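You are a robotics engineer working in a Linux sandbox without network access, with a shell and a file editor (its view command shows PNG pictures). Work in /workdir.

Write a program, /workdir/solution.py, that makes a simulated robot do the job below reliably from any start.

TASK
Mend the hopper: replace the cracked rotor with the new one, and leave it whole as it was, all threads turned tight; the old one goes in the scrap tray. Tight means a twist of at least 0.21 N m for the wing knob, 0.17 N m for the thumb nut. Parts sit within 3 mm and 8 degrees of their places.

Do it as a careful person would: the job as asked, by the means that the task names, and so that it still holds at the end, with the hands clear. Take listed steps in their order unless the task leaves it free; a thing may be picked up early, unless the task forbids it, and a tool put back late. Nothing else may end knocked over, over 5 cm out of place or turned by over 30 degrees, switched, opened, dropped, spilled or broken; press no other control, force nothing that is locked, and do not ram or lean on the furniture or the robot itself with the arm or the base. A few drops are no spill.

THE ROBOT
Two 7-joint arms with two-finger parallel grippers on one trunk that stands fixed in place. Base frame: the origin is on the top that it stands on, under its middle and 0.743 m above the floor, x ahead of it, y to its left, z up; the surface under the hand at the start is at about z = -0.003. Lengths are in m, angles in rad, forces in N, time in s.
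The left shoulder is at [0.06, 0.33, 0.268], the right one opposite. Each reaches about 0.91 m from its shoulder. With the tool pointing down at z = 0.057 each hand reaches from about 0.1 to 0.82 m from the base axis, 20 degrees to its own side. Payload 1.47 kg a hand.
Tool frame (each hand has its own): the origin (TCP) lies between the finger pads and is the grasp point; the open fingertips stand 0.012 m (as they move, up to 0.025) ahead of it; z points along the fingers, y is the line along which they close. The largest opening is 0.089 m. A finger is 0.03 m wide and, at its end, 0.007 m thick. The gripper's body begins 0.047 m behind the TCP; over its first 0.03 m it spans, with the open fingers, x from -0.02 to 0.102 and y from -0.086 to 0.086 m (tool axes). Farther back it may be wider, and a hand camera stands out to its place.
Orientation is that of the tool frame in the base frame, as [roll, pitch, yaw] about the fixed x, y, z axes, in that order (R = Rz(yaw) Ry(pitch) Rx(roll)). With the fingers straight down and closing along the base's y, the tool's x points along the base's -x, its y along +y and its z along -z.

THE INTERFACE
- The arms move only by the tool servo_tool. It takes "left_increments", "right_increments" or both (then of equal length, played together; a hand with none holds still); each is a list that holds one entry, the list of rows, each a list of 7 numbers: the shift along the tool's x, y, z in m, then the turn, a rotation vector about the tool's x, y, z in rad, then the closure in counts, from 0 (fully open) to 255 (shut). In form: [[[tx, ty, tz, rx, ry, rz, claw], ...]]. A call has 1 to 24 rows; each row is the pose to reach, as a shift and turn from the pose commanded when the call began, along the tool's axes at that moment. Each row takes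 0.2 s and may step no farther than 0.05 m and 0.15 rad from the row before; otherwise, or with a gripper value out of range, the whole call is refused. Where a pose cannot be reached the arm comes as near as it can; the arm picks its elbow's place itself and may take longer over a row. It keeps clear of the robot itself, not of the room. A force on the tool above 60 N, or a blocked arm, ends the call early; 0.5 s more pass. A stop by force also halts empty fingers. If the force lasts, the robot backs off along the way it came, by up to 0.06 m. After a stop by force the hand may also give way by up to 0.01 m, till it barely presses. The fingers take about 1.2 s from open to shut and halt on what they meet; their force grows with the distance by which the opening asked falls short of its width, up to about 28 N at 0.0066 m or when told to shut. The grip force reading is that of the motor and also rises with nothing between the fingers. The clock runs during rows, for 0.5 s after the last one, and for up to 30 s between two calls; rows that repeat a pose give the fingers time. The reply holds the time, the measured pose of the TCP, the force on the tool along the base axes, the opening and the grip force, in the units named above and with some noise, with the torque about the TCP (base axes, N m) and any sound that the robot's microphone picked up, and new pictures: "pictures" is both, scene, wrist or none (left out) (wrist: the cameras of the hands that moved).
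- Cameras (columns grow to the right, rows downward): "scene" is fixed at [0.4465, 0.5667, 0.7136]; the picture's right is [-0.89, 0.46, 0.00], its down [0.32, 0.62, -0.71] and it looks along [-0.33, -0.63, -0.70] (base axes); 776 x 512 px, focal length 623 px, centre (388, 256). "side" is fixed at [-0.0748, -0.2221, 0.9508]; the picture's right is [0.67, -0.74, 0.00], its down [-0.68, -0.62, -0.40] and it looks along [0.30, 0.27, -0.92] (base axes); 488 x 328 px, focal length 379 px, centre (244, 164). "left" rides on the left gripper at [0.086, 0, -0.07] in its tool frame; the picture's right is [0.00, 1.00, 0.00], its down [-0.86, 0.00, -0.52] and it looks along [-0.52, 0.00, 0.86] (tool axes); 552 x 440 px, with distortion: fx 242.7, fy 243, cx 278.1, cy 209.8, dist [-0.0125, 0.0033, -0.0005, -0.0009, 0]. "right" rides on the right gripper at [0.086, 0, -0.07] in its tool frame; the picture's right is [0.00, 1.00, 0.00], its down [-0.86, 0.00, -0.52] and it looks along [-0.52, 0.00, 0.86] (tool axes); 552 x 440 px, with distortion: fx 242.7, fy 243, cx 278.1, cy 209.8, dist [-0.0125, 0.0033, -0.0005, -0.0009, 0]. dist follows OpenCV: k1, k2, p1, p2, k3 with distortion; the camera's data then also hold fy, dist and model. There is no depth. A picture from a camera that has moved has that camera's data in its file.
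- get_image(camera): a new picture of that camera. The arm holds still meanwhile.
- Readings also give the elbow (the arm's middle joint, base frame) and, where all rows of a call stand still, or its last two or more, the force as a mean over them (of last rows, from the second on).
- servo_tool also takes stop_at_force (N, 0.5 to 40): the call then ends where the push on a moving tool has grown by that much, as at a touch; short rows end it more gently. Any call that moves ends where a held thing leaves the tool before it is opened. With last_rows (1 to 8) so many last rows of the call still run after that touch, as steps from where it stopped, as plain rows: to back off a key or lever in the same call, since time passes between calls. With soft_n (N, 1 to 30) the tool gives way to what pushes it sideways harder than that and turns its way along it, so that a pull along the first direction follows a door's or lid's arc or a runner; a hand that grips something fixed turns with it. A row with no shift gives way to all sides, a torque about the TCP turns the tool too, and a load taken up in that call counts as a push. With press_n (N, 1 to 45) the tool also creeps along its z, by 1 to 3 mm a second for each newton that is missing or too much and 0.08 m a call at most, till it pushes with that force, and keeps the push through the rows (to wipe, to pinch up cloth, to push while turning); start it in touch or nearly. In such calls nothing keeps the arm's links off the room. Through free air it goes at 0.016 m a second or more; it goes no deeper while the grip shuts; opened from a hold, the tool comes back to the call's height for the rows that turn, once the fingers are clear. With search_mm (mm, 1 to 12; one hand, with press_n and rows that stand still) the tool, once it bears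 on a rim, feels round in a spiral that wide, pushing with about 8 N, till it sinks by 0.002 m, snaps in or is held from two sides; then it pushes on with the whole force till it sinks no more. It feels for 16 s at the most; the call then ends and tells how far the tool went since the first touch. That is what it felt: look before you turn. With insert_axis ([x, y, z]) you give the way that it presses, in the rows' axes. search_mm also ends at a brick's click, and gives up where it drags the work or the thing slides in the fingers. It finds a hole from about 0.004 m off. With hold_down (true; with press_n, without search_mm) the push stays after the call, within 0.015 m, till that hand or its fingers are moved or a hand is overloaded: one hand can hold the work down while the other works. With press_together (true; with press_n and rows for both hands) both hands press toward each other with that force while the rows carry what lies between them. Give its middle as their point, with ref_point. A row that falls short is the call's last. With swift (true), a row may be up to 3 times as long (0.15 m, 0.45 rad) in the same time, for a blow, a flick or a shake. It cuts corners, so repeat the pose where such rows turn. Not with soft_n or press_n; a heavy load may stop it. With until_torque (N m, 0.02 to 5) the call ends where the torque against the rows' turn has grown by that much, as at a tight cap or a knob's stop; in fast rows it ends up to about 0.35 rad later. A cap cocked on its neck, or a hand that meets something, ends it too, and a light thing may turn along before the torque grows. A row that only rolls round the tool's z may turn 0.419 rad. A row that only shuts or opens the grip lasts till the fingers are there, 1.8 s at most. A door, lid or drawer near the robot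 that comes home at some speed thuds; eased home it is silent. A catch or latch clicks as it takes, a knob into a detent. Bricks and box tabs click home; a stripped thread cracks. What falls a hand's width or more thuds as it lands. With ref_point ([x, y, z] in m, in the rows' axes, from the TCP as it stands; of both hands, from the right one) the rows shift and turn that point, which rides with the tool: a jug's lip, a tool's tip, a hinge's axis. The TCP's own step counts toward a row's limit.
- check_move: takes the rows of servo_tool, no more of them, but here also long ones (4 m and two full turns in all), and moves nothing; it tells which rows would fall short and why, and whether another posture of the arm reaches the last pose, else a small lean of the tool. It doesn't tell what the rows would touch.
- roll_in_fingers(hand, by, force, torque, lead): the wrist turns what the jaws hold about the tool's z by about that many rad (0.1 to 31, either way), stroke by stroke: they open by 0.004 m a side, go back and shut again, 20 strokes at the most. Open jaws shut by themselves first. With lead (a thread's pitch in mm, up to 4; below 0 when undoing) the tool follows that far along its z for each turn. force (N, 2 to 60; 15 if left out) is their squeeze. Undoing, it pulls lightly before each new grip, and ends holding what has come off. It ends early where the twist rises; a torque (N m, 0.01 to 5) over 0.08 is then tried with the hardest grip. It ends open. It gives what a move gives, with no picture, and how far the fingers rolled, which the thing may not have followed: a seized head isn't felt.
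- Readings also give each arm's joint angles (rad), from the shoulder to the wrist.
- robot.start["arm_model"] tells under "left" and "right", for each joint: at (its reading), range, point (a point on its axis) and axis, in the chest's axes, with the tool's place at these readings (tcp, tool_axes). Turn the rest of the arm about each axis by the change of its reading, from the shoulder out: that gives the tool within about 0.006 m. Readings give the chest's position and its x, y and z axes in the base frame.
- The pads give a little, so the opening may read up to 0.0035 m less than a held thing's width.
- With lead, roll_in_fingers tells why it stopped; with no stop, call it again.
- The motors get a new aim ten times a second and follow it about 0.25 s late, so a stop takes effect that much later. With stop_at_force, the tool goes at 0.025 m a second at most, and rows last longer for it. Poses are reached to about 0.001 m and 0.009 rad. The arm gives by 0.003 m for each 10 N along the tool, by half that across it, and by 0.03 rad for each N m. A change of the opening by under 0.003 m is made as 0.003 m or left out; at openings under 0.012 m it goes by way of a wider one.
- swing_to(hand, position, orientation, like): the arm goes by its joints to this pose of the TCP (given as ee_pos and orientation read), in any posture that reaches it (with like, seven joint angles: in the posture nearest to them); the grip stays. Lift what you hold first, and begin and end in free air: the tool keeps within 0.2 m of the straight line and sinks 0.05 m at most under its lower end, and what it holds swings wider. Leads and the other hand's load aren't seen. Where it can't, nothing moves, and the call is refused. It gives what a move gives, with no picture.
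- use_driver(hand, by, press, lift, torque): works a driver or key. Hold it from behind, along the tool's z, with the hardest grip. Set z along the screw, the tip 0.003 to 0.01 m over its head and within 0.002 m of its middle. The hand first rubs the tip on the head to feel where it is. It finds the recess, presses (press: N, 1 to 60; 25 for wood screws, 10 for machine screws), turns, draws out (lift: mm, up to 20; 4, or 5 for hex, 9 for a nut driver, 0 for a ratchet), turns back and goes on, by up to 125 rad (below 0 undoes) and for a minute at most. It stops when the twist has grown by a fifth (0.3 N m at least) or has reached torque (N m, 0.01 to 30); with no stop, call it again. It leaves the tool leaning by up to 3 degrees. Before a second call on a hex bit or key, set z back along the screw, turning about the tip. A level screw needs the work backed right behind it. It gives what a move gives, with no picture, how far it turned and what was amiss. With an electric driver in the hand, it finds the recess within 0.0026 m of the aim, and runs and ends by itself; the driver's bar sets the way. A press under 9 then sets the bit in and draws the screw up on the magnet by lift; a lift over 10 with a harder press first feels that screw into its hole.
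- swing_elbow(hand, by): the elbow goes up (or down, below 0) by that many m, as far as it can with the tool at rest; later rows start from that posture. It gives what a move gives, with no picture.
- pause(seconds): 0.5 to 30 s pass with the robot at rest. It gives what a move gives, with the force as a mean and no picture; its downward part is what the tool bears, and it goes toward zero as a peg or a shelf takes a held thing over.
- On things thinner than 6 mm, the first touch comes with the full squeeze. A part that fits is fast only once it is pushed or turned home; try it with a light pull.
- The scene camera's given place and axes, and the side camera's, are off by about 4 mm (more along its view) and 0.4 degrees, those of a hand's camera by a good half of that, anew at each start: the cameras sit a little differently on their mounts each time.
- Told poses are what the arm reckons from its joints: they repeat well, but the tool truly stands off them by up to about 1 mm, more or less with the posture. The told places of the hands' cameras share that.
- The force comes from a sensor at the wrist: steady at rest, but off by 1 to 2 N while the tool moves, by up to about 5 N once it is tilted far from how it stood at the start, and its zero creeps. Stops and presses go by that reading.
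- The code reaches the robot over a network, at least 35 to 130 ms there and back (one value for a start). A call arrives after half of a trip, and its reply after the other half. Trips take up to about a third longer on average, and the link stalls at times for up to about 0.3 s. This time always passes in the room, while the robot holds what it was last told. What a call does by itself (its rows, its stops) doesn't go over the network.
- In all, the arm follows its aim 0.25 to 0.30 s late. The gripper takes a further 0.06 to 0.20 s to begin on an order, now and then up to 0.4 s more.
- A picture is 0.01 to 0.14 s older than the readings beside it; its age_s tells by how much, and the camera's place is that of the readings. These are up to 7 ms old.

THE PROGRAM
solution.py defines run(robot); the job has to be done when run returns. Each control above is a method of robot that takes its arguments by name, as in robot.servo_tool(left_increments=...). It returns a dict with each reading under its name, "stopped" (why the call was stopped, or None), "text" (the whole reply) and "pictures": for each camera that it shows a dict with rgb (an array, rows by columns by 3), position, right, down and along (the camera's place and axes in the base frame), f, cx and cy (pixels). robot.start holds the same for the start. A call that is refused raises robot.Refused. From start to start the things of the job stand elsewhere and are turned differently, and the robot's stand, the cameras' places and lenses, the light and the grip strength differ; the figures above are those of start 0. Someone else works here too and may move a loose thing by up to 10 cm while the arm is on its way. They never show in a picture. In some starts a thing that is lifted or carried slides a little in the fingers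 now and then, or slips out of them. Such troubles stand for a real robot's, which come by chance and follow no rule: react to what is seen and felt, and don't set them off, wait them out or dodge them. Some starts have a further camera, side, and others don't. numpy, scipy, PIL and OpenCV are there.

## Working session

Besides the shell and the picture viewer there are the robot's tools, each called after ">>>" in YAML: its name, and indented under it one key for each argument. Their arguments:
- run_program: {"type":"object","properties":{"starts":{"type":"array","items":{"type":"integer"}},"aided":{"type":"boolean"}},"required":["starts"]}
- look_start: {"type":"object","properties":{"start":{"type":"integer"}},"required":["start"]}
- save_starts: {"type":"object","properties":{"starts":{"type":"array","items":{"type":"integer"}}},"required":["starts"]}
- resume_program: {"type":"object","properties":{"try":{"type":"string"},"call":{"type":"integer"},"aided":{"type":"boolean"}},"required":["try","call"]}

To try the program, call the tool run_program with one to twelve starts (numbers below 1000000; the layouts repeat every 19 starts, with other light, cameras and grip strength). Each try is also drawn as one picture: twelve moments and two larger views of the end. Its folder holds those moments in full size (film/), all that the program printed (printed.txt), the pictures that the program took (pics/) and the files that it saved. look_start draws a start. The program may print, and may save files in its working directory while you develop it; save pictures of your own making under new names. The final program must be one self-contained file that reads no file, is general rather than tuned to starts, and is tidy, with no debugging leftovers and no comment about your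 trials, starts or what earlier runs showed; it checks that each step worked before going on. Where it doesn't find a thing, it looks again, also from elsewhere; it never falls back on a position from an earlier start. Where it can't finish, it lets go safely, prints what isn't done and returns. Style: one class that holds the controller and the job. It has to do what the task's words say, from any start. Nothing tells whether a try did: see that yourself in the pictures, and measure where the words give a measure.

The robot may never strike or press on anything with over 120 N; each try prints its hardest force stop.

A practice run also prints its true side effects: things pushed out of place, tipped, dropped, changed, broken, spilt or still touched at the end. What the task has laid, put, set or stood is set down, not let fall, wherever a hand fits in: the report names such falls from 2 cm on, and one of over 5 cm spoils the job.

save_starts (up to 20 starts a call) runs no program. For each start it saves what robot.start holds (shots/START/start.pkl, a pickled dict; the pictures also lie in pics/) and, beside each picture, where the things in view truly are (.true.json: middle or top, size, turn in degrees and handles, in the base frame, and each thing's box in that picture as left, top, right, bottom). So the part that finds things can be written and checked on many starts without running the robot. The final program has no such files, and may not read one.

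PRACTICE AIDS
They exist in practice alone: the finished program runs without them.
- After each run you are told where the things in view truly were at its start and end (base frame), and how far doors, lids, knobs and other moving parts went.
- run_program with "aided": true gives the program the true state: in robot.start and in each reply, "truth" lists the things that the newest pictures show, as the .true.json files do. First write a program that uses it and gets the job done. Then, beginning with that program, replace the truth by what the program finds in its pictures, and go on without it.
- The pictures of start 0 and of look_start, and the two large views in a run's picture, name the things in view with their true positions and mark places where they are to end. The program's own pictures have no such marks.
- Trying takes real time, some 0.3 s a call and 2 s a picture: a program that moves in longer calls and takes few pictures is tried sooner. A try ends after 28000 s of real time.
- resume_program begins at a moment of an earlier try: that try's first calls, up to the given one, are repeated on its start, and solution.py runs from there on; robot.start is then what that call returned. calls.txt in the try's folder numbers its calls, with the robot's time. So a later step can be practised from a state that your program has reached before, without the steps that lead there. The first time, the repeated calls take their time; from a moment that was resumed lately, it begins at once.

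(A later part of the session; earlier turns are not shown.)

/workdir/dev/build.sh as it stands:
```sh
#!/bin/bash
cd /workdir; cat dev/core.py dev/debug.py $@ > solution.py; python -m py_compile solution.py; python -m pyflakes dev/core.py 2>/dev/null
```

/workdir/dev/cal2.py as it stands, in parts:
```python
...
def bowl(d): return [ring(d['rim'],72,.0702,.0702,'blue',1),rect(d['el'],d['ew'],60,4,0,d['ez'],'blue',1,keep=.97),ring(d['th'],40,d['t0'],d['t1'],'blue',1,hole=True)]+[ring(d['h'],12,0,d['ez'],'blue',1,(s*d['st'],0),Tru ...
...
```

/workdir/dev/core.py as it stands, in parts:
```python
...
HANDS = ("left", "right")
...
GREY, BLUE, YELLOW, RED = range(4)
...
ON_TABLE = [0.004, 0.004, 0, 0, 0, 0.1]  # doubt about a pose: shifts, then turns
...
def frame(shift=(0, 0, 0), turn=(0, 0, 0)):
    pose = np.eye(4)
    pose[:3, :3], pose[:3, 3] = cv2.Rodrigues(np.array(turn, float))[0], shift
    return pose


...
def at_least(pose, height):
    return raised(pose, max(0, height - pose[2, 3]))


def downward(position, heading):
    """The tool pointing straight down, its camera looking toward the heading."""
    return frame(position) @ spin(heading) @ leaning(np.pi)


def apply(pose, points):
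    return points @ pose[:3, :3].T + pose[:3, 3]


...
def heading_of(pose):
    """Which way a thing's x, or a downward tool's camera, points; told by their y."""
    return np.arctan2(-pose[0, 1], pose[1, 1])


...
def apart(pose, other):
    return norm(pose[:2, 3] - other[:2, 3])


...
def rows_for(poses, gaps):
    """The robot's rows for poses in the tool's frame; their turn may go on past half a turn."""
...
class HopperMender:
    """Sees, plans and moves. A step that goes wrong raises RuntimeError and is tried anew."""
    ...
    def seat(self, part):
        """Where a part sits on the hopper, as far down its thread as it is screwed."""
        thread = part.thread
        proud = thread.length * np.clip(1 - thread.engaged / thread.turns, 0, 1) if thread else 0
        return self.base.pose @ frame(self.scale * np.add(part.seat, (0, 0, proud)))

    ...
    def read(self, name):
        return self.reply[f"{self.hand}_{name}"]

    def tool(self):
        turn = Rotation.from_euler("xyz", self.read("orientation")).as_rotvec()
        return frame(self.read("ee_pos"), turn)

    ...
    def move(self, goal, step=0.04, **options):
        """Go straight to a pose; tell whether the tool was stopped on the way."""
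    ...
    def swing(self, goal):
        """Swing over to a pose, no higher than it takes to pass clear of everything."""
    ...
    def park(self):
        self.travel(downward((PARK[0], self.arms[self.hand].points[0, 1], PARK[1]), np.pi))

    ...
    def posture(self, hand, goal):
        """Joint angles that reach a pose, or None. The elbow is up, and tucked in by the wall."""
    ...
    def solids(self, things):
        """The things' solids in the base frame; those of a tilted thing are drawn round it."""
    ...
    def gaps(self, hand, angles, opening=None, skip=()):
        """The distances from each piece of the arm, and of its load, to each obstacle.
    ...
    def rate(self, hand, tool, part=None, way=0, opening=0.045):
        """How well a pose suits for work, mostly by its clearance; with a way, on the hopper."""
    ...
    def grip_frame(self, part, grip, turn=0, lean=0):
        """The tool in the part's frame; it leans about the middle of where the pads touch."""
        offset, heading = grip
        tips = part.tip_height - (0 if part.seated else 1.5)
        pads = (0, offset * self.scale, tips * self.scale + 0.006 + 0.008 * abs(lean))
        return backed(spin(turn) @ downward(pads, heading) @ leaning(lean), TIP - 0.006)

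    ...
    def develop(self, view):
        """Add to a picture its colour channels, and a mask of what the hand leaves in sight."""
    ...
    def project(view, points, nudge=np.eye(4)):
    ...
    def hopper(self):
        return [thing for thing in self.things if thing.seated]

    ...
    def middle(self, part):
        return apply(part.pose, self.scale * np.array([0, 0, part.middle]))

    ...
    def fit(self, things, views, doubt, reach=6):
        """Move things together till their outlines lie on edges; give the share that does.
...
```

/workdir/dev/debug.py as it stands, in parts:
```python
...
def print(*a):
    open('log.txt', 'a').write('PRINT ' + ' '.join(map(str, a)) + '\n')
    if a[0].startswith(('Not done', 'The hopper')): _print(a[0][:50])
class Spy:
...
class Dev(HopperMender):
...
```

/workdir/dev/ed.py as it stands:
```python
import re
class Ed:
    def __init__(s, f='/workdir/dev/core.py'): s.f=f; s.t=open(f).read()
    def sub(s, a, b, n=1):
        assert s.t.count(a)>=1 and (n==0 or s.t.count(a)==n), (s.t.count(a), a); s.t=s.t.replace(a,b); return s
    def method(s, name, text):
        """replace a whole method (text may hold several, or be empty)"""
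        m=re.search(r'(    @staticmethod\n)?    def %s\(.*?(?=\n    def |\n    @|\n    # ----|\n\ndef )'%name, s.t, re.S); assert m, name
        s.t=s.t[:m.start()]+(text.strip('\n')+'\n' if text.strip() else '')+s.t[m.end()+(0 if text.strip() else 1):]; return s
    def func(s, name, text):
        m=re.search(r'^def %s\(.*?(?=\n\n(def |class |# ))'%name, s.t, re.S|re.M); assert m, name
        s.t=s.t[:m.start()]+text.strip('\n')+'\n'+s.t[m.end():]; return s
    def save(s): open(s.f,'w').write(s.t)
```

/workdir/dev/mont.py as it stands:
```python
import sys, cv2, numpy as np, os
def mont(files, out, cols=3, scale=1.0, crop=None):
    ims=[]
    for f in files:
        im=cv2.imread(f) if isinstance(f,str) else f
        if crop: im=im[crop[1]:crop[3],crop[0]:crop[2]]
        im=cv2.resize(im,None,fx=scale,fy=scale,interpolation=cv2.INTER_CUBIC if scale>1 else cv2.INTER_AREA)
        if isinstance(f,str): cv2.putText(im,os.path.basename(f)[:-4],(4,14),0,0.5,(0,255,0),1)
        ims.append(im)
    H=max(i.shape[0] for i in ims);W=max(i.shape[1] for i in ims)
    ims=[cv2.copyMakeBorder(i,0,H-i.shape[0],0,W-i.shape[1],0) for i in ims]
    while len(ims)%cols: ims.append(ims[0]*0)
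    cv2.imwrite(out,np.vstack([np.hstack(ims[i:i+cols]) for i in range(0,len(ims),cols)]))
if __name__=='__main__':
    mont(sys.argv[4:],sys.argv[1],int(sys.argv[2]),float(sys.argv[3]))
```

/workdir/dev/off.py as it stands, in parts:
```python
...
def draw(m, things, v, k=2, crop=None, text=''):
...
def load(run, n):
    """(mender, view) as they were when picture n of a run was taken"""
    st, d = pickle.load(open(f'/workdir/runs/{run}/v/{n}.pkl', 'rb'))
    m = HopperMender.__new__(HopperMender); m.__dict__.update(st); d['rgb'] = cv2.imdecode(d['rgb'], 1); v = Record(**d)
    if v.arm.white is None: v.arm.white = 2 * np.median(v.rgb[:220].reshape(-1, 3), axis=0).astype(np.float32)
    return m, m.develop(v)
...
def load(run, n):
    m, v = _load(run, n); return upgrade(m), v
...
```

View /workdir/runs/042_start154/film.png

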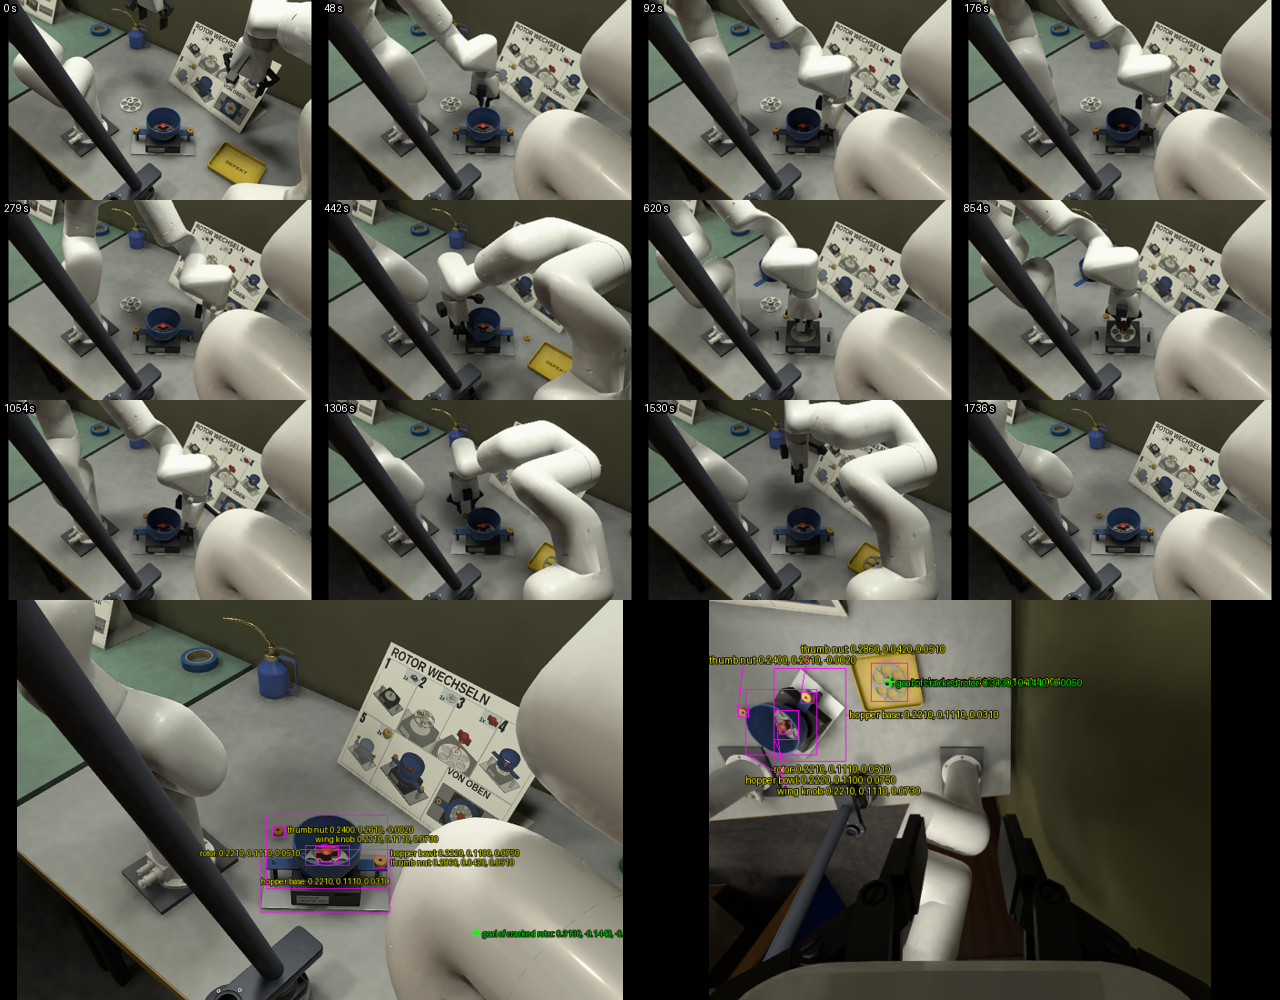

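```bash
cd /workdir; awk '/#558 /{f=1} f' runs/042_start151/log.txt | grep "plan\|TROUBLE\|pinch\|examine\|locate\|track" | cut -c1-130 | head -40; cat > dev/t41.py <<'E'
from off import *
ims = []
for n in (50, 51, 58, 75, 79, 49):
    m, v = load('042_start154', n); p = m.held or m.nuts[1]
    c = m.project(v, m.middle(p)); ims.append(draw(m, [p], v, 4, (c[0]-50, c[1]-45, c[0]+50, c[1]+45), str(n))[:355, :395])
cv2.imwrite('/workdir/dev/a.png', np.vstack([np.hstack(ims[:3]), np.hstack(ims[3:])]))
E
dev/py t41.py
```

```text
 track 569
 plan thumb nut left score 27 head -104 lean 0
 v56-58 examine [428. 355.  13.] thumb nut err [-1.3,0.3,-0.7] -0.4d tilt 0/0 q0.73 seated 0 astray 0 5s
 plan thumb nut left score -1000 head 61 lean 0
 plan thumb nut left score 27 head -104 lean 0
 v59 locate thumb nut err [-1.2,0.0,-0.7] -0.5d tilt 0/0 moved 0.3 q[0.89]
 v60 locate thumb nut err [-0.8,-0.3,-0.7] -0.2d tilt 0/0 moved 0.5 q[1.0]
 v62 locate thumb nut err [-0.8,-0.4,-0.7] -0.2d tilt 0/0 moved 1.6 q[0.89]
 plan thumb nut right score -10 head -119 lean 0
 v63 locate thumb nut err [-0.0,-0.1,-0.7] 0.5d tilt 0/0 moved 0.8 q[0.91]
 v64 locate thumb nut err [0.0,-0.4,-0.7] -0.4d tilt 0/0 moved 57.9 q[0.0, 0.9, 0.0, 0.09, 0.0, 0.0]
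!! TROUBLE the thumb nut is not between the fingers
 plan thumb nut right score -101 head -119 lean 0
 plan thumb nut left score 20 head -89 lean 14
 v65 locate thumb nut err [-1.0,-0.4,-0.7] -0.5d tilt 0/0 moved 1.0 q[1.0]
 v66 locate thumb nut err [-0.8,-0.5,-0.7] -0.3d tilt 0/0 moved 0.2 q[0.92]
 v68 locate thumb nut err [-1.3,0.3,-0.7] -0.3d tilt 0/0 moved 0.5 q[0.95]
 plan thumb nut right score -23 head -120 lean 0
!! TROUBLE it found no way there; nothing moved
 plan thumb nut right score -23 head -105 lean 0
 plan thumb nut left score 21 head -105 lean 14
 v69 locate thumb nut err [-1.4,0.3,-0.7] 0.2d tilt 0/0 moved 0.1 q[1.0]
 v70 locate thumb nut err [-1.5,-0.3,-0.7] -0.1d tilt 0/0 moved 0.6 q[0.9]
 v72 locate thumb nut err [-1.4,0.3,-0.7] 0.1d tilt 0/0 moved 0.9 q[1.0]
 plan thumb nut right score -240 head -105 lean 0
!! TROUBLE neither hand gets at the thumb nut
 plan thumb nut right score -240 head -105 lean 0
 plan thumb nut left score 21 head -90 lean 14
 v73 locate thumb nut err [-1.5,0.1,-0.7] -0.4d tilt 0/0 moved 0.2 q[1.0]
 v74 locate thumb nut err [-1.2,-0.1,-0.7] 0.2d tilt 0/0 moved 0.3 q[0.9]
 v76 locate thumb nut err [-1.2,0.2,-0.7] 0.3d tilt 0/0 moved 0.3 q[1.0]
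 plan thumb nut right score -236 head -120 lean 0
!! TROUBLE neither hand gets at the thumb nut
 plan thumb nut right score -236 head -120 lean 0
 plan thumb nut left score 21 head -90 lean 14
 v77 locate thumb nut err [-1.4,0.3,-0.7] -0.2d tilt 0/0 moved 0.1 q[1.0]
 v78 locate thumb nut err [-1.1,-0.4,-0.7] 0.5d tilt 0/0 moved 0.7 q[0.98]
 v80 locate thumb nut err [-0.8,0.3,-0.7] 0.2d tilt 0/0 moved 0.4 q[1.0]
 plan thumb nut right score -239 head -120 lean 0
!! TROUBLE neither hand gets at the thumb nut
```

View /workdir/dev/a.png

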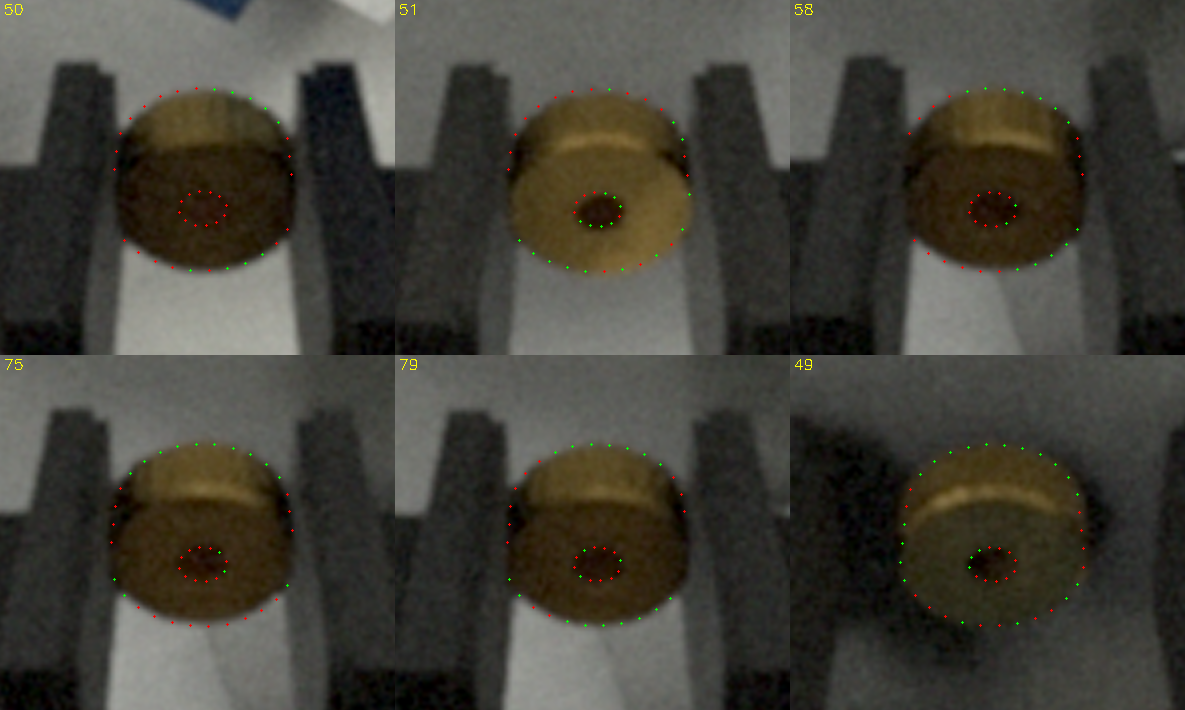

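```bash
cd /workdir; cat > dev/t42.py <<'E'
from off import *
for run, n, k in (('042_start154', 48, 1), ('042_start151', 44, 0), ('042_start146', 46, 0), ('042_start146', 46, 1)):
    m, v = load(run, n); m.held = None
    m.reply = {'left_joint angles': np.zeros(7), 'right_joint angles': np.zeros(7), 'left_finger_gap': 0.03, 'right_finger_gap': 0.03}
    p = m.nuts[k]; print(run, m.seat(p)[:3, 3].round(3), m.bowl.seated)
    for hand in HANDS:
        R = []
        for turn in p.seat_turns:
            T = m.seat(p) @ m.grip_frame(p, (0, 0), turn); q = m.posture(hand, T); r = m.rate(hand, T, p, 1)
            if q is None: R.append((r, round(np.degrees(heading_of(T))), None)); continue
            g = m.gaps(hand, q, 0.045, [p, *m.hopper()]); R.append((round(r * 1000), round(np.degrees(heading_of(T))), round(g.min() * 1000), tuple(map(int, np.unravel_index(g.argmin(), g.shape))), q.round(1).tolist()))
        print(' ', hand, sorted(R, key=lambda r: -r[0])[:2])
print(m.arms['left'].limits.round(2).tolist())
E
dev/py t42.py; grep -h "would meet\|would fall short" runs/0{29,32,37,39,42}_start*/log.txt | sed 's/.*(row [0-9]*: //; s/; short.*//' | sort | uniq -c;  awk '/#278 /{f=1} f' runs/042_start148/log.txt | grep -v "set_gap" | head -14 | cut -c1-270
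```

```text
042_start154 [0.157 0.181 0.049] True
  left [(-1, -47, None), (-1, 133, None)]
  right [(3, 133, 50, (30, 2), [1.4, 0.4, 0.0, 2.0, -0.0, 0.7, 2.2]), (3, 141, 50, (30, 2), [1.4, 0.4, 0.0, 2.0, -0.0, 0.7, 2.1])]
042_start151 [0.194 0.196 0.065] True
  left [(-1, 81, None), (-1, -99, None)]
  right [(12, -99, 57, (27, 8), [1.3, 0.4, 0.0, 1.9, -0.0, 0.8, -0.1]), (12, -108, 65, (27, 8), [1.3, 0.4, 0.0, 1.9, -0.0, 0.8, 0.1])]
042_start146 [0.177 0.016 0.051] True
  left [(19, 83, 20, (18, 1), [1.2, -0.2, -0.0, 2.7, -0.0, 0.6, -0.5]), (18, 92, 19, (18, 1), [1.2, -0.2, -0.0, 2.7, -0.0, 0.6, -0.3])]
  right [(-1, 75, None), (-1, 66, None)]
042_start146 [0.171 0.212 0.051] True
  left [(-1, -88, None), (-1, 92, None)]
  right [(-1, 83, None), (-1, 75, None)]
[[-3.05, 3.05], [-2.02, 2.06], [-3.05, 3.05], [-0.05, 3.16], [-3.05, 3.05], [-1.66, 3.11], [-3.05, 3.05]]
    164 the arm would meet the other arm
      9 the arm would meet the robot's body
  #279 605s take l [242.2,71.2,132.1] y71 F[-0.4,-0.4,0.2] Tz-0.01 g27.3/28.4 q0.5/-1.1  
  !! check left hand would fall short: row 2, 3 (row 2: the arm would meet the other arm; short by 0.034 m and 0.105 rad; no clear posture reaches the last pose from here; it does with the tool turned by [-0.471, -0.209, 0.0] rad about the base axes)
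  #281 606s swing l [241.9,71.6,148.5] y71 F[-0.4,-0.4,0.7] Tz-0.01 g27.3/28.3 q0.4/-1.1  
  !! swing_to refused: it found no way there; nothing moved
  #283 607s travel l [242.1,72.2,249.7] y71 F[0.0,-0.1,0.3] Tz0.0 g27.3/27.6 q0.4/-1.1  
  #284 608s travel l [241.6,70.8,249.7] y71 F[0.0,-0.2,0.3] Tz0.01 g27.3/27.9 q0.4/-1.1  
  #285 610s swing l [230.2,-185.4,249.5] y24 F[-0.4,-0.4,0.8] Tz0.0 g27.3/27.9 q0.0/-1.5  
  #286 611s travel l [223.0,-184.5,249.4] y24 F[0.1,-0.6,0.1] Tz0.01 g27.3/27.7 q0.0/-1.4  !! ['left hand out of reach,approached as far as the arm can: row 1 (row 1: the arm would meet the other arm; short by 0.007 m and 0.0 rad)']
  #287 612s travel l [223.2,-184.5,249.3] y24 F[-0.1,-0.7,0.2] Tz0.01 g27.3/27.6 q0.0/-1.4  !! ['left hand out of reach,approached as far as the arm can: row 1 (row 1: the arm would meet the other arm; short by 0.017 m and 0.0 rad)']
!! TROUBLE the arm fell short
PRINT Trying to put the cracked rotor in the scrap tray: the arm fell short
  #289 613s withdraw l [223.2,-184.5,249.3] y24 F[0.1,-0.6,0.2] Tz0.01 g27.3/27.7 q0.0/-1.4  
  #291 615s glide l [360.4,-200.6,250.2] y30 F[-0.3,-0.6,0.6] Tz0.01 g27.3/27.9 q-0.0/-1.6  
  #292 617s glide l [359.1,-201.4,83.4] y30 F[-0.6,-0.4,0.5] Tz0.0 g27.3/27.5 q-0.0/-1.6  
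```

```bash
cd /workdir; grep "plan thumb" runs/042_start146/log.txt; cat > dev/e24.py <<'E'
def run(robot):
    m = Dev(Spy(robot)); out = open('probe.txt', 'w')
    for hand in HANDS:
        m.hand = hand; m.move(at_least(m.tool(), 0.42))
    m.park(); m.hand = 'left'; m.park()
    parks = {'left': [(0, .22, .55, 0), (0, .22, .72, 0), (0, .22, .72, .3), (0, .13, .72, .2), (0, .13, .65, 0), (0.6, .25, .7, .4), (1.2, .45, .55, 0)],
             'right': [(0, .22, .55, .22), (0, .22, .72, .22), (0, .13, .72, .15), (0, .3, .75, .22)]}
    for idle, work, s in (('left', 'right', 1), ('right', 'left', -1)):
        for b, r, z, tuck in parks[idle]:
            m.hand = idle; arm = m.arms[idle]; old = arm.tuck; arm.tuck = tuck
            try: m.swing(downward((0.06 + r * np.cos(b), s * 0.33 + r * np.sin(b), z), np.pi + b))
            except Exception as e: out.write(f'{idle} {b, r, z, tuck} failed {e}\n'); continue
            finally: arm.tuck = old
            out.write(f'{idle} {b, r, z, tuck} q {m.read("joint angles")} elbow {m.read("elbow")}\n'); m.hand = work
            for head in (np.pi - s * 1.2, np.pi + s * 0.3, -s * 1.5, s * 0.2):
                m.swing(downward((0.3, 0.0, 0.33), head)); line = ''
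                for x, y in ((0.16, 0.18), (0.17, 0.21), (0.21, 0.19), (0.22, 0.28)):
                    poses = [downward((0.3, 0, 0.07), head)] + [downward((x, s * y, z), head) for z in (0.07, 0.1, 0.13, 0.16, 0.19, 0.22, 0.25, 0.28)]
                    t = robot.check_move(**{work + '_increments': [rows_for([inv(m.tool()) @ p for p in poses], 0.03)]})['text']
                    line += ' ' + (t.split('short: row ')[1][0] + ('a' if 'other arm' in t else '?') if 'fall short' in t else 'ok')
                out.write(f'   {np.degrees(head):5.0f}{line} |')
            out.write('\n'); out.flush()
        m.hand = work; m.park(); m.hand = idle; m.park()
E
dev/build.sh dev/e24.py
```

```text
 plan thumb nut left score 22 head 84 lean 0
 plan thumb nut right score -3 head -113 lean 0
 plan thumb nut left score 19 head -179 lean 0
 plan thumb nut right score 0 head -149 lean 0
 plan thumb nut right score 1 head -115 lean 0
```

>>> run_program:
  starts: [154]
  aided: true

```text
start 154: the program ran to its end; ended at 83 s after 95 calls; force stops 0; side effects: none; picture: runs/043_start154/film.png
truly, at the start (base frame, m): hopper base middle [0.221, 0.111, 0.031], turned -47.0 degrees; rotor middle [0.263, 0.337, 0.002], turned -115.0 degrees; hopper bowl middle [0.221, 0.111, 0.075], turned -47.0 degrees; wing knob middle [0.221, 0.111, 0.073], turned -47.0 degrees; thumb nut middle [0.157, 0.18, 0.051], turned -47.0 degrees; thumb nut middle [0.286, 0.042, 0.051], turned -47.0 degrees; cracked rotor middle [0.221, 0.111, 0.051], turned -47.0 degrees; scrap tray top [0.313, -0.144, -0.005], turned -84.0 degrees; scrap tray middle [0.313, -0.144, 0.002], turned -84.0 degrees; leaflet middle [0.557, 0.119, 0.118], turned -95.0 degrees; insulating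 tape middle [0.655, -0.288, 0.001], turned -84.0 degrees
truly, at the end (base frame, m): hopper base middle [0.221, 0.111, 0.031], turned -47.0 degrees; rotor middle [0.263, 0.337, 0.002], turned -115.0 degrees; hopper bowl middle [0.221, 0.111, 0.075], turned -47.0 degrees; wing knob middle [0.221, 0.111, 0.073], turned -47.0 degrees; thumb nut middle [0.157, 0.18, 0.051], turned -47.0 degrees; thumb nut middle [0.286, 0.042, 0.051], turned -47.0 degrees; cracked rotor middle [0.221, 0.111, 0.051], turned -47.0 degrees; scrap tray top [0.313, -0.144, -0.005], turned -84.0 degrees
```

```bash
cd /workdir; cat runs/043_start154/probe.txt
```

```text
left (0, 0.22, 0.55, 0) q [-0.01, -0.532, 0.003, 1.536, 0.002, 2.136, -0.007] elbow [-0.0429, 0.3289, 0.547]
     111 ok ok ok ok |     197 ok ok ok ok |     -86 ok 6a ok ok |      11 ok 5a ok 5a |
left (0, 0.22, 0.72, 0) failed the place is out of reach
left (0, 0.22, 0.72, 0.3) failed the place is out of reach
left (0, 0.13, 0.72, 0.2) failed the place is out of reach
left (0, 0.13, 0.65, 0) q [-0.01, -0.351, 0.003, 0.874, 0.0, 2.615, -0.007] elbow [0.0091, 0.3289, 0.561]
     111 ok ok ok ok |     197 ok ok ok ok |     -86 ok 6a ok ok |      11 ok 5a ok 5a |
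left (0.6, 0.25, 0.7, 0.4) failed the place is out of reach
left (1.2, 0.45, 0.55, 0) q [-1.152, 0.365, -0.11, 0.538, 0.052, 2.244, -0.019] elbow [0.1172, 0.473, 0.523]
     111 ok 4a ok 2a |     197 5a 2a 6a 2a |     -86 4a 4a 6a 2a |      11 5a 3a 7a 2a |
right (0, 0.22, 0.55, 0.22) q [-0.463, -0.559, 0.202, 1.534, 0.131, 2.15, -0.218] elbow [-0.0351, -0.2709, 0.544]
     249 4a 2a ok 6a |     163 3a 2a ok ok |      86 5a 2a ok 6a |     -11 4a 2a ok 4a |
right (0, 0.22, 0.72, 0.22) failed the place is out of reach
right (0, 0.13, 0.72, 0.15) failed the place is out of reach
right (0, 0.3, 0.75, 0.22) failed the place is out of reach
```

```bash
cd /workdir; sed -i 's/R.append((r, round/R.append((r * 1000, round/' dev/t42.py; dev/py t42.py | cut -c1-200; sed -n '/    def match/,/weights=seen/p' dev/core.py | tail -16 | head -3; ls runs | grep -c . 
```

```text
042_start154 [0.157 0.181 0.049] True
  left [(-1000, -47, None), (-1000, 133, None)]
  right [(3, 133, 50, (30, 2), [1.4, 0.4, 0.0, 2.0, -0.0, 0.7, 2.2]), (3, 141, 50, (30, 2), [1.4, 0.4, 0.0, 2.0, -0.0, 0.7, 2.1])]
042_start151 [0.194 0.196 0.065] True
  left [(-1000, 81, None), (-1000, -99, None)]
  right [(12, -99, 57, (27, 8), [1.3, 0.4, 0.0, 1.9, -0.0, 0.8, -0.1]), (12, -108, 65, (27, 8), [1.3, 0.4, 0.0, 1.9, -0.0, 0.8, 0.1])]
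042_start146 [0.177 0.016 0.051] True
  left [(19, 83, 20, (18, 1), [1.2, -0.2, -0.0, 2.7, -0.0, 0.6, -0.5]), (18, 92, 19, (18, 1), [1.2, -0.2, -0.0, 2.7, -0.0, 0.6, -0.3])]
  right [(-5, 100, 18, (18, 1), [1.1, -0.1, 0.1, 2.6, 0.0, 0.6, 2.6]), (-7, -97, 20, (19, 1), [1.1, -0.1, 0.1, 2.6, 0.0, 0.6, -0.2])]
042_start146 [0.171 0.212 0.051] True
  left [(-1000, -88, None), (-1000, 92, None)]
  right [(-1, -114, 43, (19, 3), [1.4, 0.5, 0.0, 1.9, -0.0, 0.8, 0.2]), (-5, 109, 47, (25, 8), [1.4, 0.5, 0.0, 1.9, -0.0, 0.8, 2.6])]
[[-3.05, 3.05], [-2.02, 2.06], [-3.05, 3.05], [-0.05, 3.16], [-3.05, 3.05], [-1.66, 3.11], [-3.05, 3.05]]

        offsets, each = np.arange(-reach - 1.5, reach + 1.51, 0.5), np.arange(len(points))
        lines = pixels[:, None] + offsets[:, None] * across[:, None]
142
```

```bash
cd /workdir; cp dev/core.py dev/core_042.py; cat > dev/x42.py <<'E'
from ed import Ed
e = Ed()
e.sub('''        steps, offsets = profiles[:, :-4] - profiles[:, 4:], offsets[3:-3]
''', '''        steps, offsets = profiles[:, :-4] - profiles[:, 4:], offsets[3:-3]
        light = profiles[..., :1] ** 2  # weighed by it, a tint also shows in deep shade
        weighed = profiles[:, :-4] * light[:, 4:] - profiles[:, 4:] * light[:, :-4]
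        steps[..., 1:] = np.maximum(steps, weighed / light.mean(axis=1, keepdims=True))[..., 1:]
''')
e.save()
E
dev/py x42.py; cat > dev/t43.py <<'E'
"""old against new matcher on stored views"""
import sys, os, glob, pickle, importlib
import numpy as np, cv2
from multiprocessing import Pool
import core, core_042
from core import *
NAMES = {'hopper': 'hopper base', 'bowl': 'hopper bowl', 'new rotor': 'rotor'}
def one(f):
    cv2.setNumThreads(1); out = []
    for mod in (core_042, core):
        st, d = pickle.load(open(f, 'rb')); m = mod.HopperMender.__new__(mod.HopperMender); m.__dict__.update(st)
        if not d['arm'].calibrated: return
        d['rgb'] = cv2.imdecode(d['rgb'], 1); v = m.develop(Record(**d))
        p = m.held or min((*m.nuts, m.knob, m.bowl), key=lambda t: abs(apart(t.pose, v.tool) - 0.058 * (t is m.bowl)))
        if p.colour == GREY or apart(p.pose, v.tool) > 0.07: return
        T = [x for x in v.truth if x['name'] == NAMES.get(p.name, p.name) and 'centre' in x]
        if not T: return
        hgt = (19.7 if p is m.knob else p.solids[:, 4].max()) * m.scale; c = lambda: apply(p.pose, np.array([0, 0, hgt / 2]))
        x = min(T, key=lambda x: norm(c() - x['centre']))
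        if norm(c() - x['centre']) > 0.0035: return
        p0 = p.pose; q = m.fit([p], [v], ON_TABLE); e = norm((c() - x['centre'])[:2]) * 1000
        p.pose = frame((0.012, 0.005, 0)) @ p0; q2 = m.fit([p], [v], ON_TABLE); q2 *= apart(p.pose, p0) > 0.004
        out += [q, e, q2]
    return (p.name, 'held' if m.held else 'seated' if p.seated else 'loose'), out
if __name__ == '__main__':
    F = [f for r in sys.argv[1:] for f in glob.glob(f'/workdir/runs/{r}_start*/v/*.pkl')]
    R = [r for r in Pool(6).map(one, F, 20) if r]
    for k in sorted({k for k, _ in R}):
        A = np.array([o for kk, o in R if kk == k])
        print(k, len(A), *(f'| q5% {np.percentile(A[:, i], 5):.2f} med {np.median(A[:, i]):.2f} err {A[:, i+1].mean():.2f} max {A[:, i+1].max():.1f} false max {A[:, i+2].max():.2f}' for i in (0, 3)))
E
nproc; time dev/py t43.py 042 037
```

```text
2
('bowl', 'held') 48 | q5% 0.49 med 0.78 err 0.74 max 1.8 false max 0.40 | q5% 0.00 med 0.76 err nan max nan false max 0.32
('bowl', 'loose') 75 | q5% 0.76 med 0.98 err 0.69 max 1.8 false max 0.33 | q5% 0.00 med 0.98 err nan max nan false max 0.35
('bowl', 'seated') 81 | q5% 0.73 med 0.89 err 0.64 max 1.4 false max 0.34 | q5% 0.00 med 0.96 err nan max nan false max 0.33
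('thumb nut', 'held') 116 | q5% 0.36 med 0.84 err 0.85 max 2.8 false max 0.26 | q5% 0.51 med 0.87 err 0.84 max 2.7 false max 0.35
('thumb nut', 'loose') 233 | q5% 0.66 med 0.91 err 0.81 max 3.2 false max 0.48 | q5% 0.68 med 0.91 err 0.80 max 3.0 false max 0.53
('thumb nut', 'seated') 158 | q5% 0.35 med 0.89 err 0.62 max 1.5 false max 0.34 | q5% 0.43 med 0.91 err 0.62 max 1.5 false max 0.34
('wing knob', 'held') 47 | q5% 0.20 med 0.71 err 0.76 max 1.6 false max 0.39 | q5% 0.25 med 0.79 err 0.71 max 2.0 false max 0.32
('wing knob', 'loose') 75 | q5% 0.57 med 0.98 err 0.59 max 1.2 false max 0.43 | q5% 0.65 med 0.98 err 0.59 max 1.2 false max 0.43
('wing knob', 'seated') 72 | q5% 0.40 med 0.93 err 0.62 max 1.6 false max 0.42 | q5% 0.43 med 0.93 err 0.60 max 1.5 false max 0.45/workdir/dev/core.py:1403: RuntimeWarning: invalid value encountered in divide
  steps[..., 1:] = np.maximum(steps, weighed / light.mean(axis=1, keepdims=True))[..., 1:]
/workdir/dev/core.py:1403: RuntimeWarning: invalid value encountered in divide
  steps[..., 1:] = np.maximum(steps, weighed / light.mean(axis=1, keepdims=True))[..., 1:]
/workdir/dev/core.py:1403: RuntimeWarning: invalid value encountered in divide
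  steps[..., 1:] = np.maximum(steps, weighed / light.mean(axis=1, keepdims=True))[..., 1:]
/workdir/dev/core.py:1403: RuntimeWarning: invalid value encountered in divide
  steps[..., 1:] = np.maximum(steps, weighed / light.mean(axis=1, keepdims=True))[..., 1:]
/workdir/dev/core.py:1403: RuntimeWarning: invalid value encountered in divide
  steps[..., 1:] = np.maximum(steps, weighed / light.mean(axis=1, keepdims=True))[..., 1:]
/workdir/dev/core.py:1403: RuntimeWarning: invalid value encountered in divide
  steps[..., 1:] = np.maximum(steps, weighed / light.mean(axis=1, keepdims=True))[..., 1:]

real	0m49.287s
user	1m16.139s
sys	0m8.137s
```

```bash
cd /workdir; cat > dev/x43.py <<'E'
from ed import Ed
e = Ed()
e.sub("light = profiles[..., :1] ** 2  # weighed by it, a tint also shows in deep shade", "light = profiles[..., :1] ** 2 + 1e-3  # weighed by it, a tint also shows in deep shade")
e.save()
E
dev/py x43.py; sed -i "s/return (p.name, 'held' if m.held else 'seated' if p.seated else 'loose'), out/\n    if out[3] < 0.5: print('LOW', f[14:], p.name, bool(m.held), p.seated, np.round(out, 2))\n    return (p.name, 'held' if m.held else 'seated' if p.seated else 'loose'), out/; s/Pool(6)/Pool(2)/" dev/t43.py; dev/py t43.py 042 037 | cut -c1-150
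```

```text
LOW 042_start154/v/67.pkl thumb nut True False [0.29 0.78 0.03 0.49 0.62 0.06]
LOW 042_start154/v/17.pkl thumb nut True False [0.5  1.06 0.09 0.45 0.98 0.09]
LOW 042_start148/v/48.pkl wing knob False True [0.4  0.09 0.08 0.43 0.04 0.11]
LOW 042_start148/v/22.pkl wing knob True False [0.14 1.53 0.16 0.29 0.42 0.16]
LOW 042_start151/v/39.pkl wing knob False True [0.45 0.6  0.1  0.43 0.63 0.19]
LOW 037_start114/v/83.pkl wing knob True False [0.24 0.76 0.1  0.36 0.54 0.28]
LOW 037_start116/v/16.pkl thumb nut False True [0.   0.87 0.   0.   0.87 0.  ]
LOW 037_start131/v/22.pkl wing knob True False [0.22 1.56 0.04 0.28 1.97 0.08]
LOW 037_start136/v/22.pkl wing knob True False [0.27 1.54 0.15 0.37 1.23 0.14]
LOW 037_start129/v/25.pkl wing knob True False [0.25 0.89 0.   0.24 0.63 0.16]
LOW 037_start109/v/38.pkl wing knob False True [0.4  0.78 0.17 0.45 0.74 0.17]
LOW 037_start109/v/22.pkl wing knob True False [0.11 0.48 0.06 0.19 0.44 0.11]
LOW 037_start130/v/14.pkl thumb nut True False [0.36 0.7  0.08 0.38 0.75 0.12]
LOW 037_start130/v/22.pkl wing knob True False [0.2  0.92 0.17 0.19 0.78 0.19]
LOW 042_start154/v/16.pkl thumb nut False True [0.   0.95 0.   0.   0.95 0.  ]
LOW 042_start156/v/13.pkl thumb nut False True [0.   1.43 0.   0.   1.43 0.  ]
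LOW 042_start148/v/13.pkl thumb nut False True [0.   0.31 0.   0.   0.31 0.  ]
LOW 042_start148/v/9.pkl thumb nut False True [0.   0.52 0.   0.   0.52 0.  ]
LOW 042_start147/v/18.pkl bowl True False [0.16 0.83 0.4  0.17 0.88 0.21]
LOW 042_start153/v/41.pkl wing knob False True [0.45 0.81 0.19 0.48 0.78 0.22]
LOW 042_start152/v/22.pkl wing knob True False [0.22 0.94 0.2  0.29 0.8  0.2 ]
LOW 042_start150/v/39.pkl bowl True False [0.4  0.82 0.05 0.49 1.   0.08]
LOW 037_start134/v/39.pkl wing knob False True [0.38 0.69 0.14 0.43 0.62 0.08]
LOW 037_start135/v/16.pkl thumb nut False True [0.   0.32 0.   0.   0.32 0.  ]
LOW 037_start131/v/36.pkl wing knob False True [0.49 0.77 0.17 0.44 0.8  0.22]
LOW 037_start131/v/14.pkl thumb nut True False [0.35 0.96 0.14 0.44 1.04 0.12]
LOW 037_start133/v/22.pkl wing knob True False [0.31 0.75 0.1  0.37 0.85 0.17]
LOW 037_start129/v/43.pkl wing knob False True [0.44 0.59 0.05 0.47 0.57 0.14]
LOW 037_start129/v/9.pkl thumb nut False True [0.   0.18 0.   0.   0.18 0.  ]
LOW 037_start129/v/16.pkl thumb nut False True [0.   0.25 0.   0.   0.25 0.  ]
LOW 037_start130/v/10.pkl thumb nut True False [0.35 1.06 0.08 0.45 0.88 0.  ]
('bowl', 'held') 48 | q5% 0.49 med 0.78 err 0.74 max 1.8 false max 0.40 | q5% 0.57 med 0.85 err 0.69 max 1.7 false max 0.36
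('bowl', 'loose') 75 | q5% 0.76 med 0.98 err 0.69 max 1.8 false max 0.33 | q5% 0.77 med 0.98 err 0.68 max 1.8 false max 0.35
('bowl', 'seated') 81 | q5% 0.73 med 0.89 err 0.64 max 1.4 false max 0.34 | q5% 0.87 med 0.96 err 0.63 max 1.4 false max 0.42
('thumb nut', 'held') 116 | q5% 0.36 med 0.84 err 0.85 max 2.8 false max 0.26 | q5% 0.51 med 0.87 err 0.84 max 2.7 false max 0.35
('thumb nut', 'loose') 233 | q5% 0.66 med 0.91 err 0.81 max 3.2 false max 0.48 | q5% 0.68 med 0.91 err 0.80 max 3.0 false max 0.52
('thumb nut', 'seated') 158 | q5% 0.35 med 0.89 err 0.62 max 1.5 false max 0.34 | q5% 0.43 med 0.91 err 0.62 max 1.5 false max 0.34
('wing knob', 'held') 47 | q5% 0.20 med 0.71 err 0.76 max 1.6 false max 0.39 | q5% 0.25 med 0.79 err 0.71 max 2.0 false max 0.33
('wing knob', 'loose') 75 | q5% 0.57 med 0.98 err 0.59 max 1.2 false max 0.43 | q5% 0.67 med 0.98 err 0.59 max 1.2 false max 0.43
('wing knob', 'seated') 72 | q5% 0.40 med 0.93 err 0.62 max 1.6 false max 0.42 | q5% 0.45 med 0.92 err 0.61 max 1.5 false max 0.47
```

```bash
cd /workdir; cat > dev/t41.py <<'E'
from off import *
ims = []
for r, n in (('037_start130', 14), ('037_start131', 14), ('037_start130', 10), ('042_start154', 17), ('042_start154', 67), ('042_start148', 48)):
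    m, v = load(r, n); p = m.held or m.knob; q = m.fit([p], [v], ON_TABLE)
    c = m.project(v, m.middle(p)); ims.append(draw(m, [p], v, 4, (c[0]-50, c[1]-45, c[0]+50, c[1]+45), f'{r} {n} {q:.2f}')[:355, :395])
cv2.imwrite('/workdir/dev/a.png', np.vstack([np.hstack(ims[:3]), np.hstack(ims[3:])]))
E
dev/py t41.py
```

```text
(no output)
```

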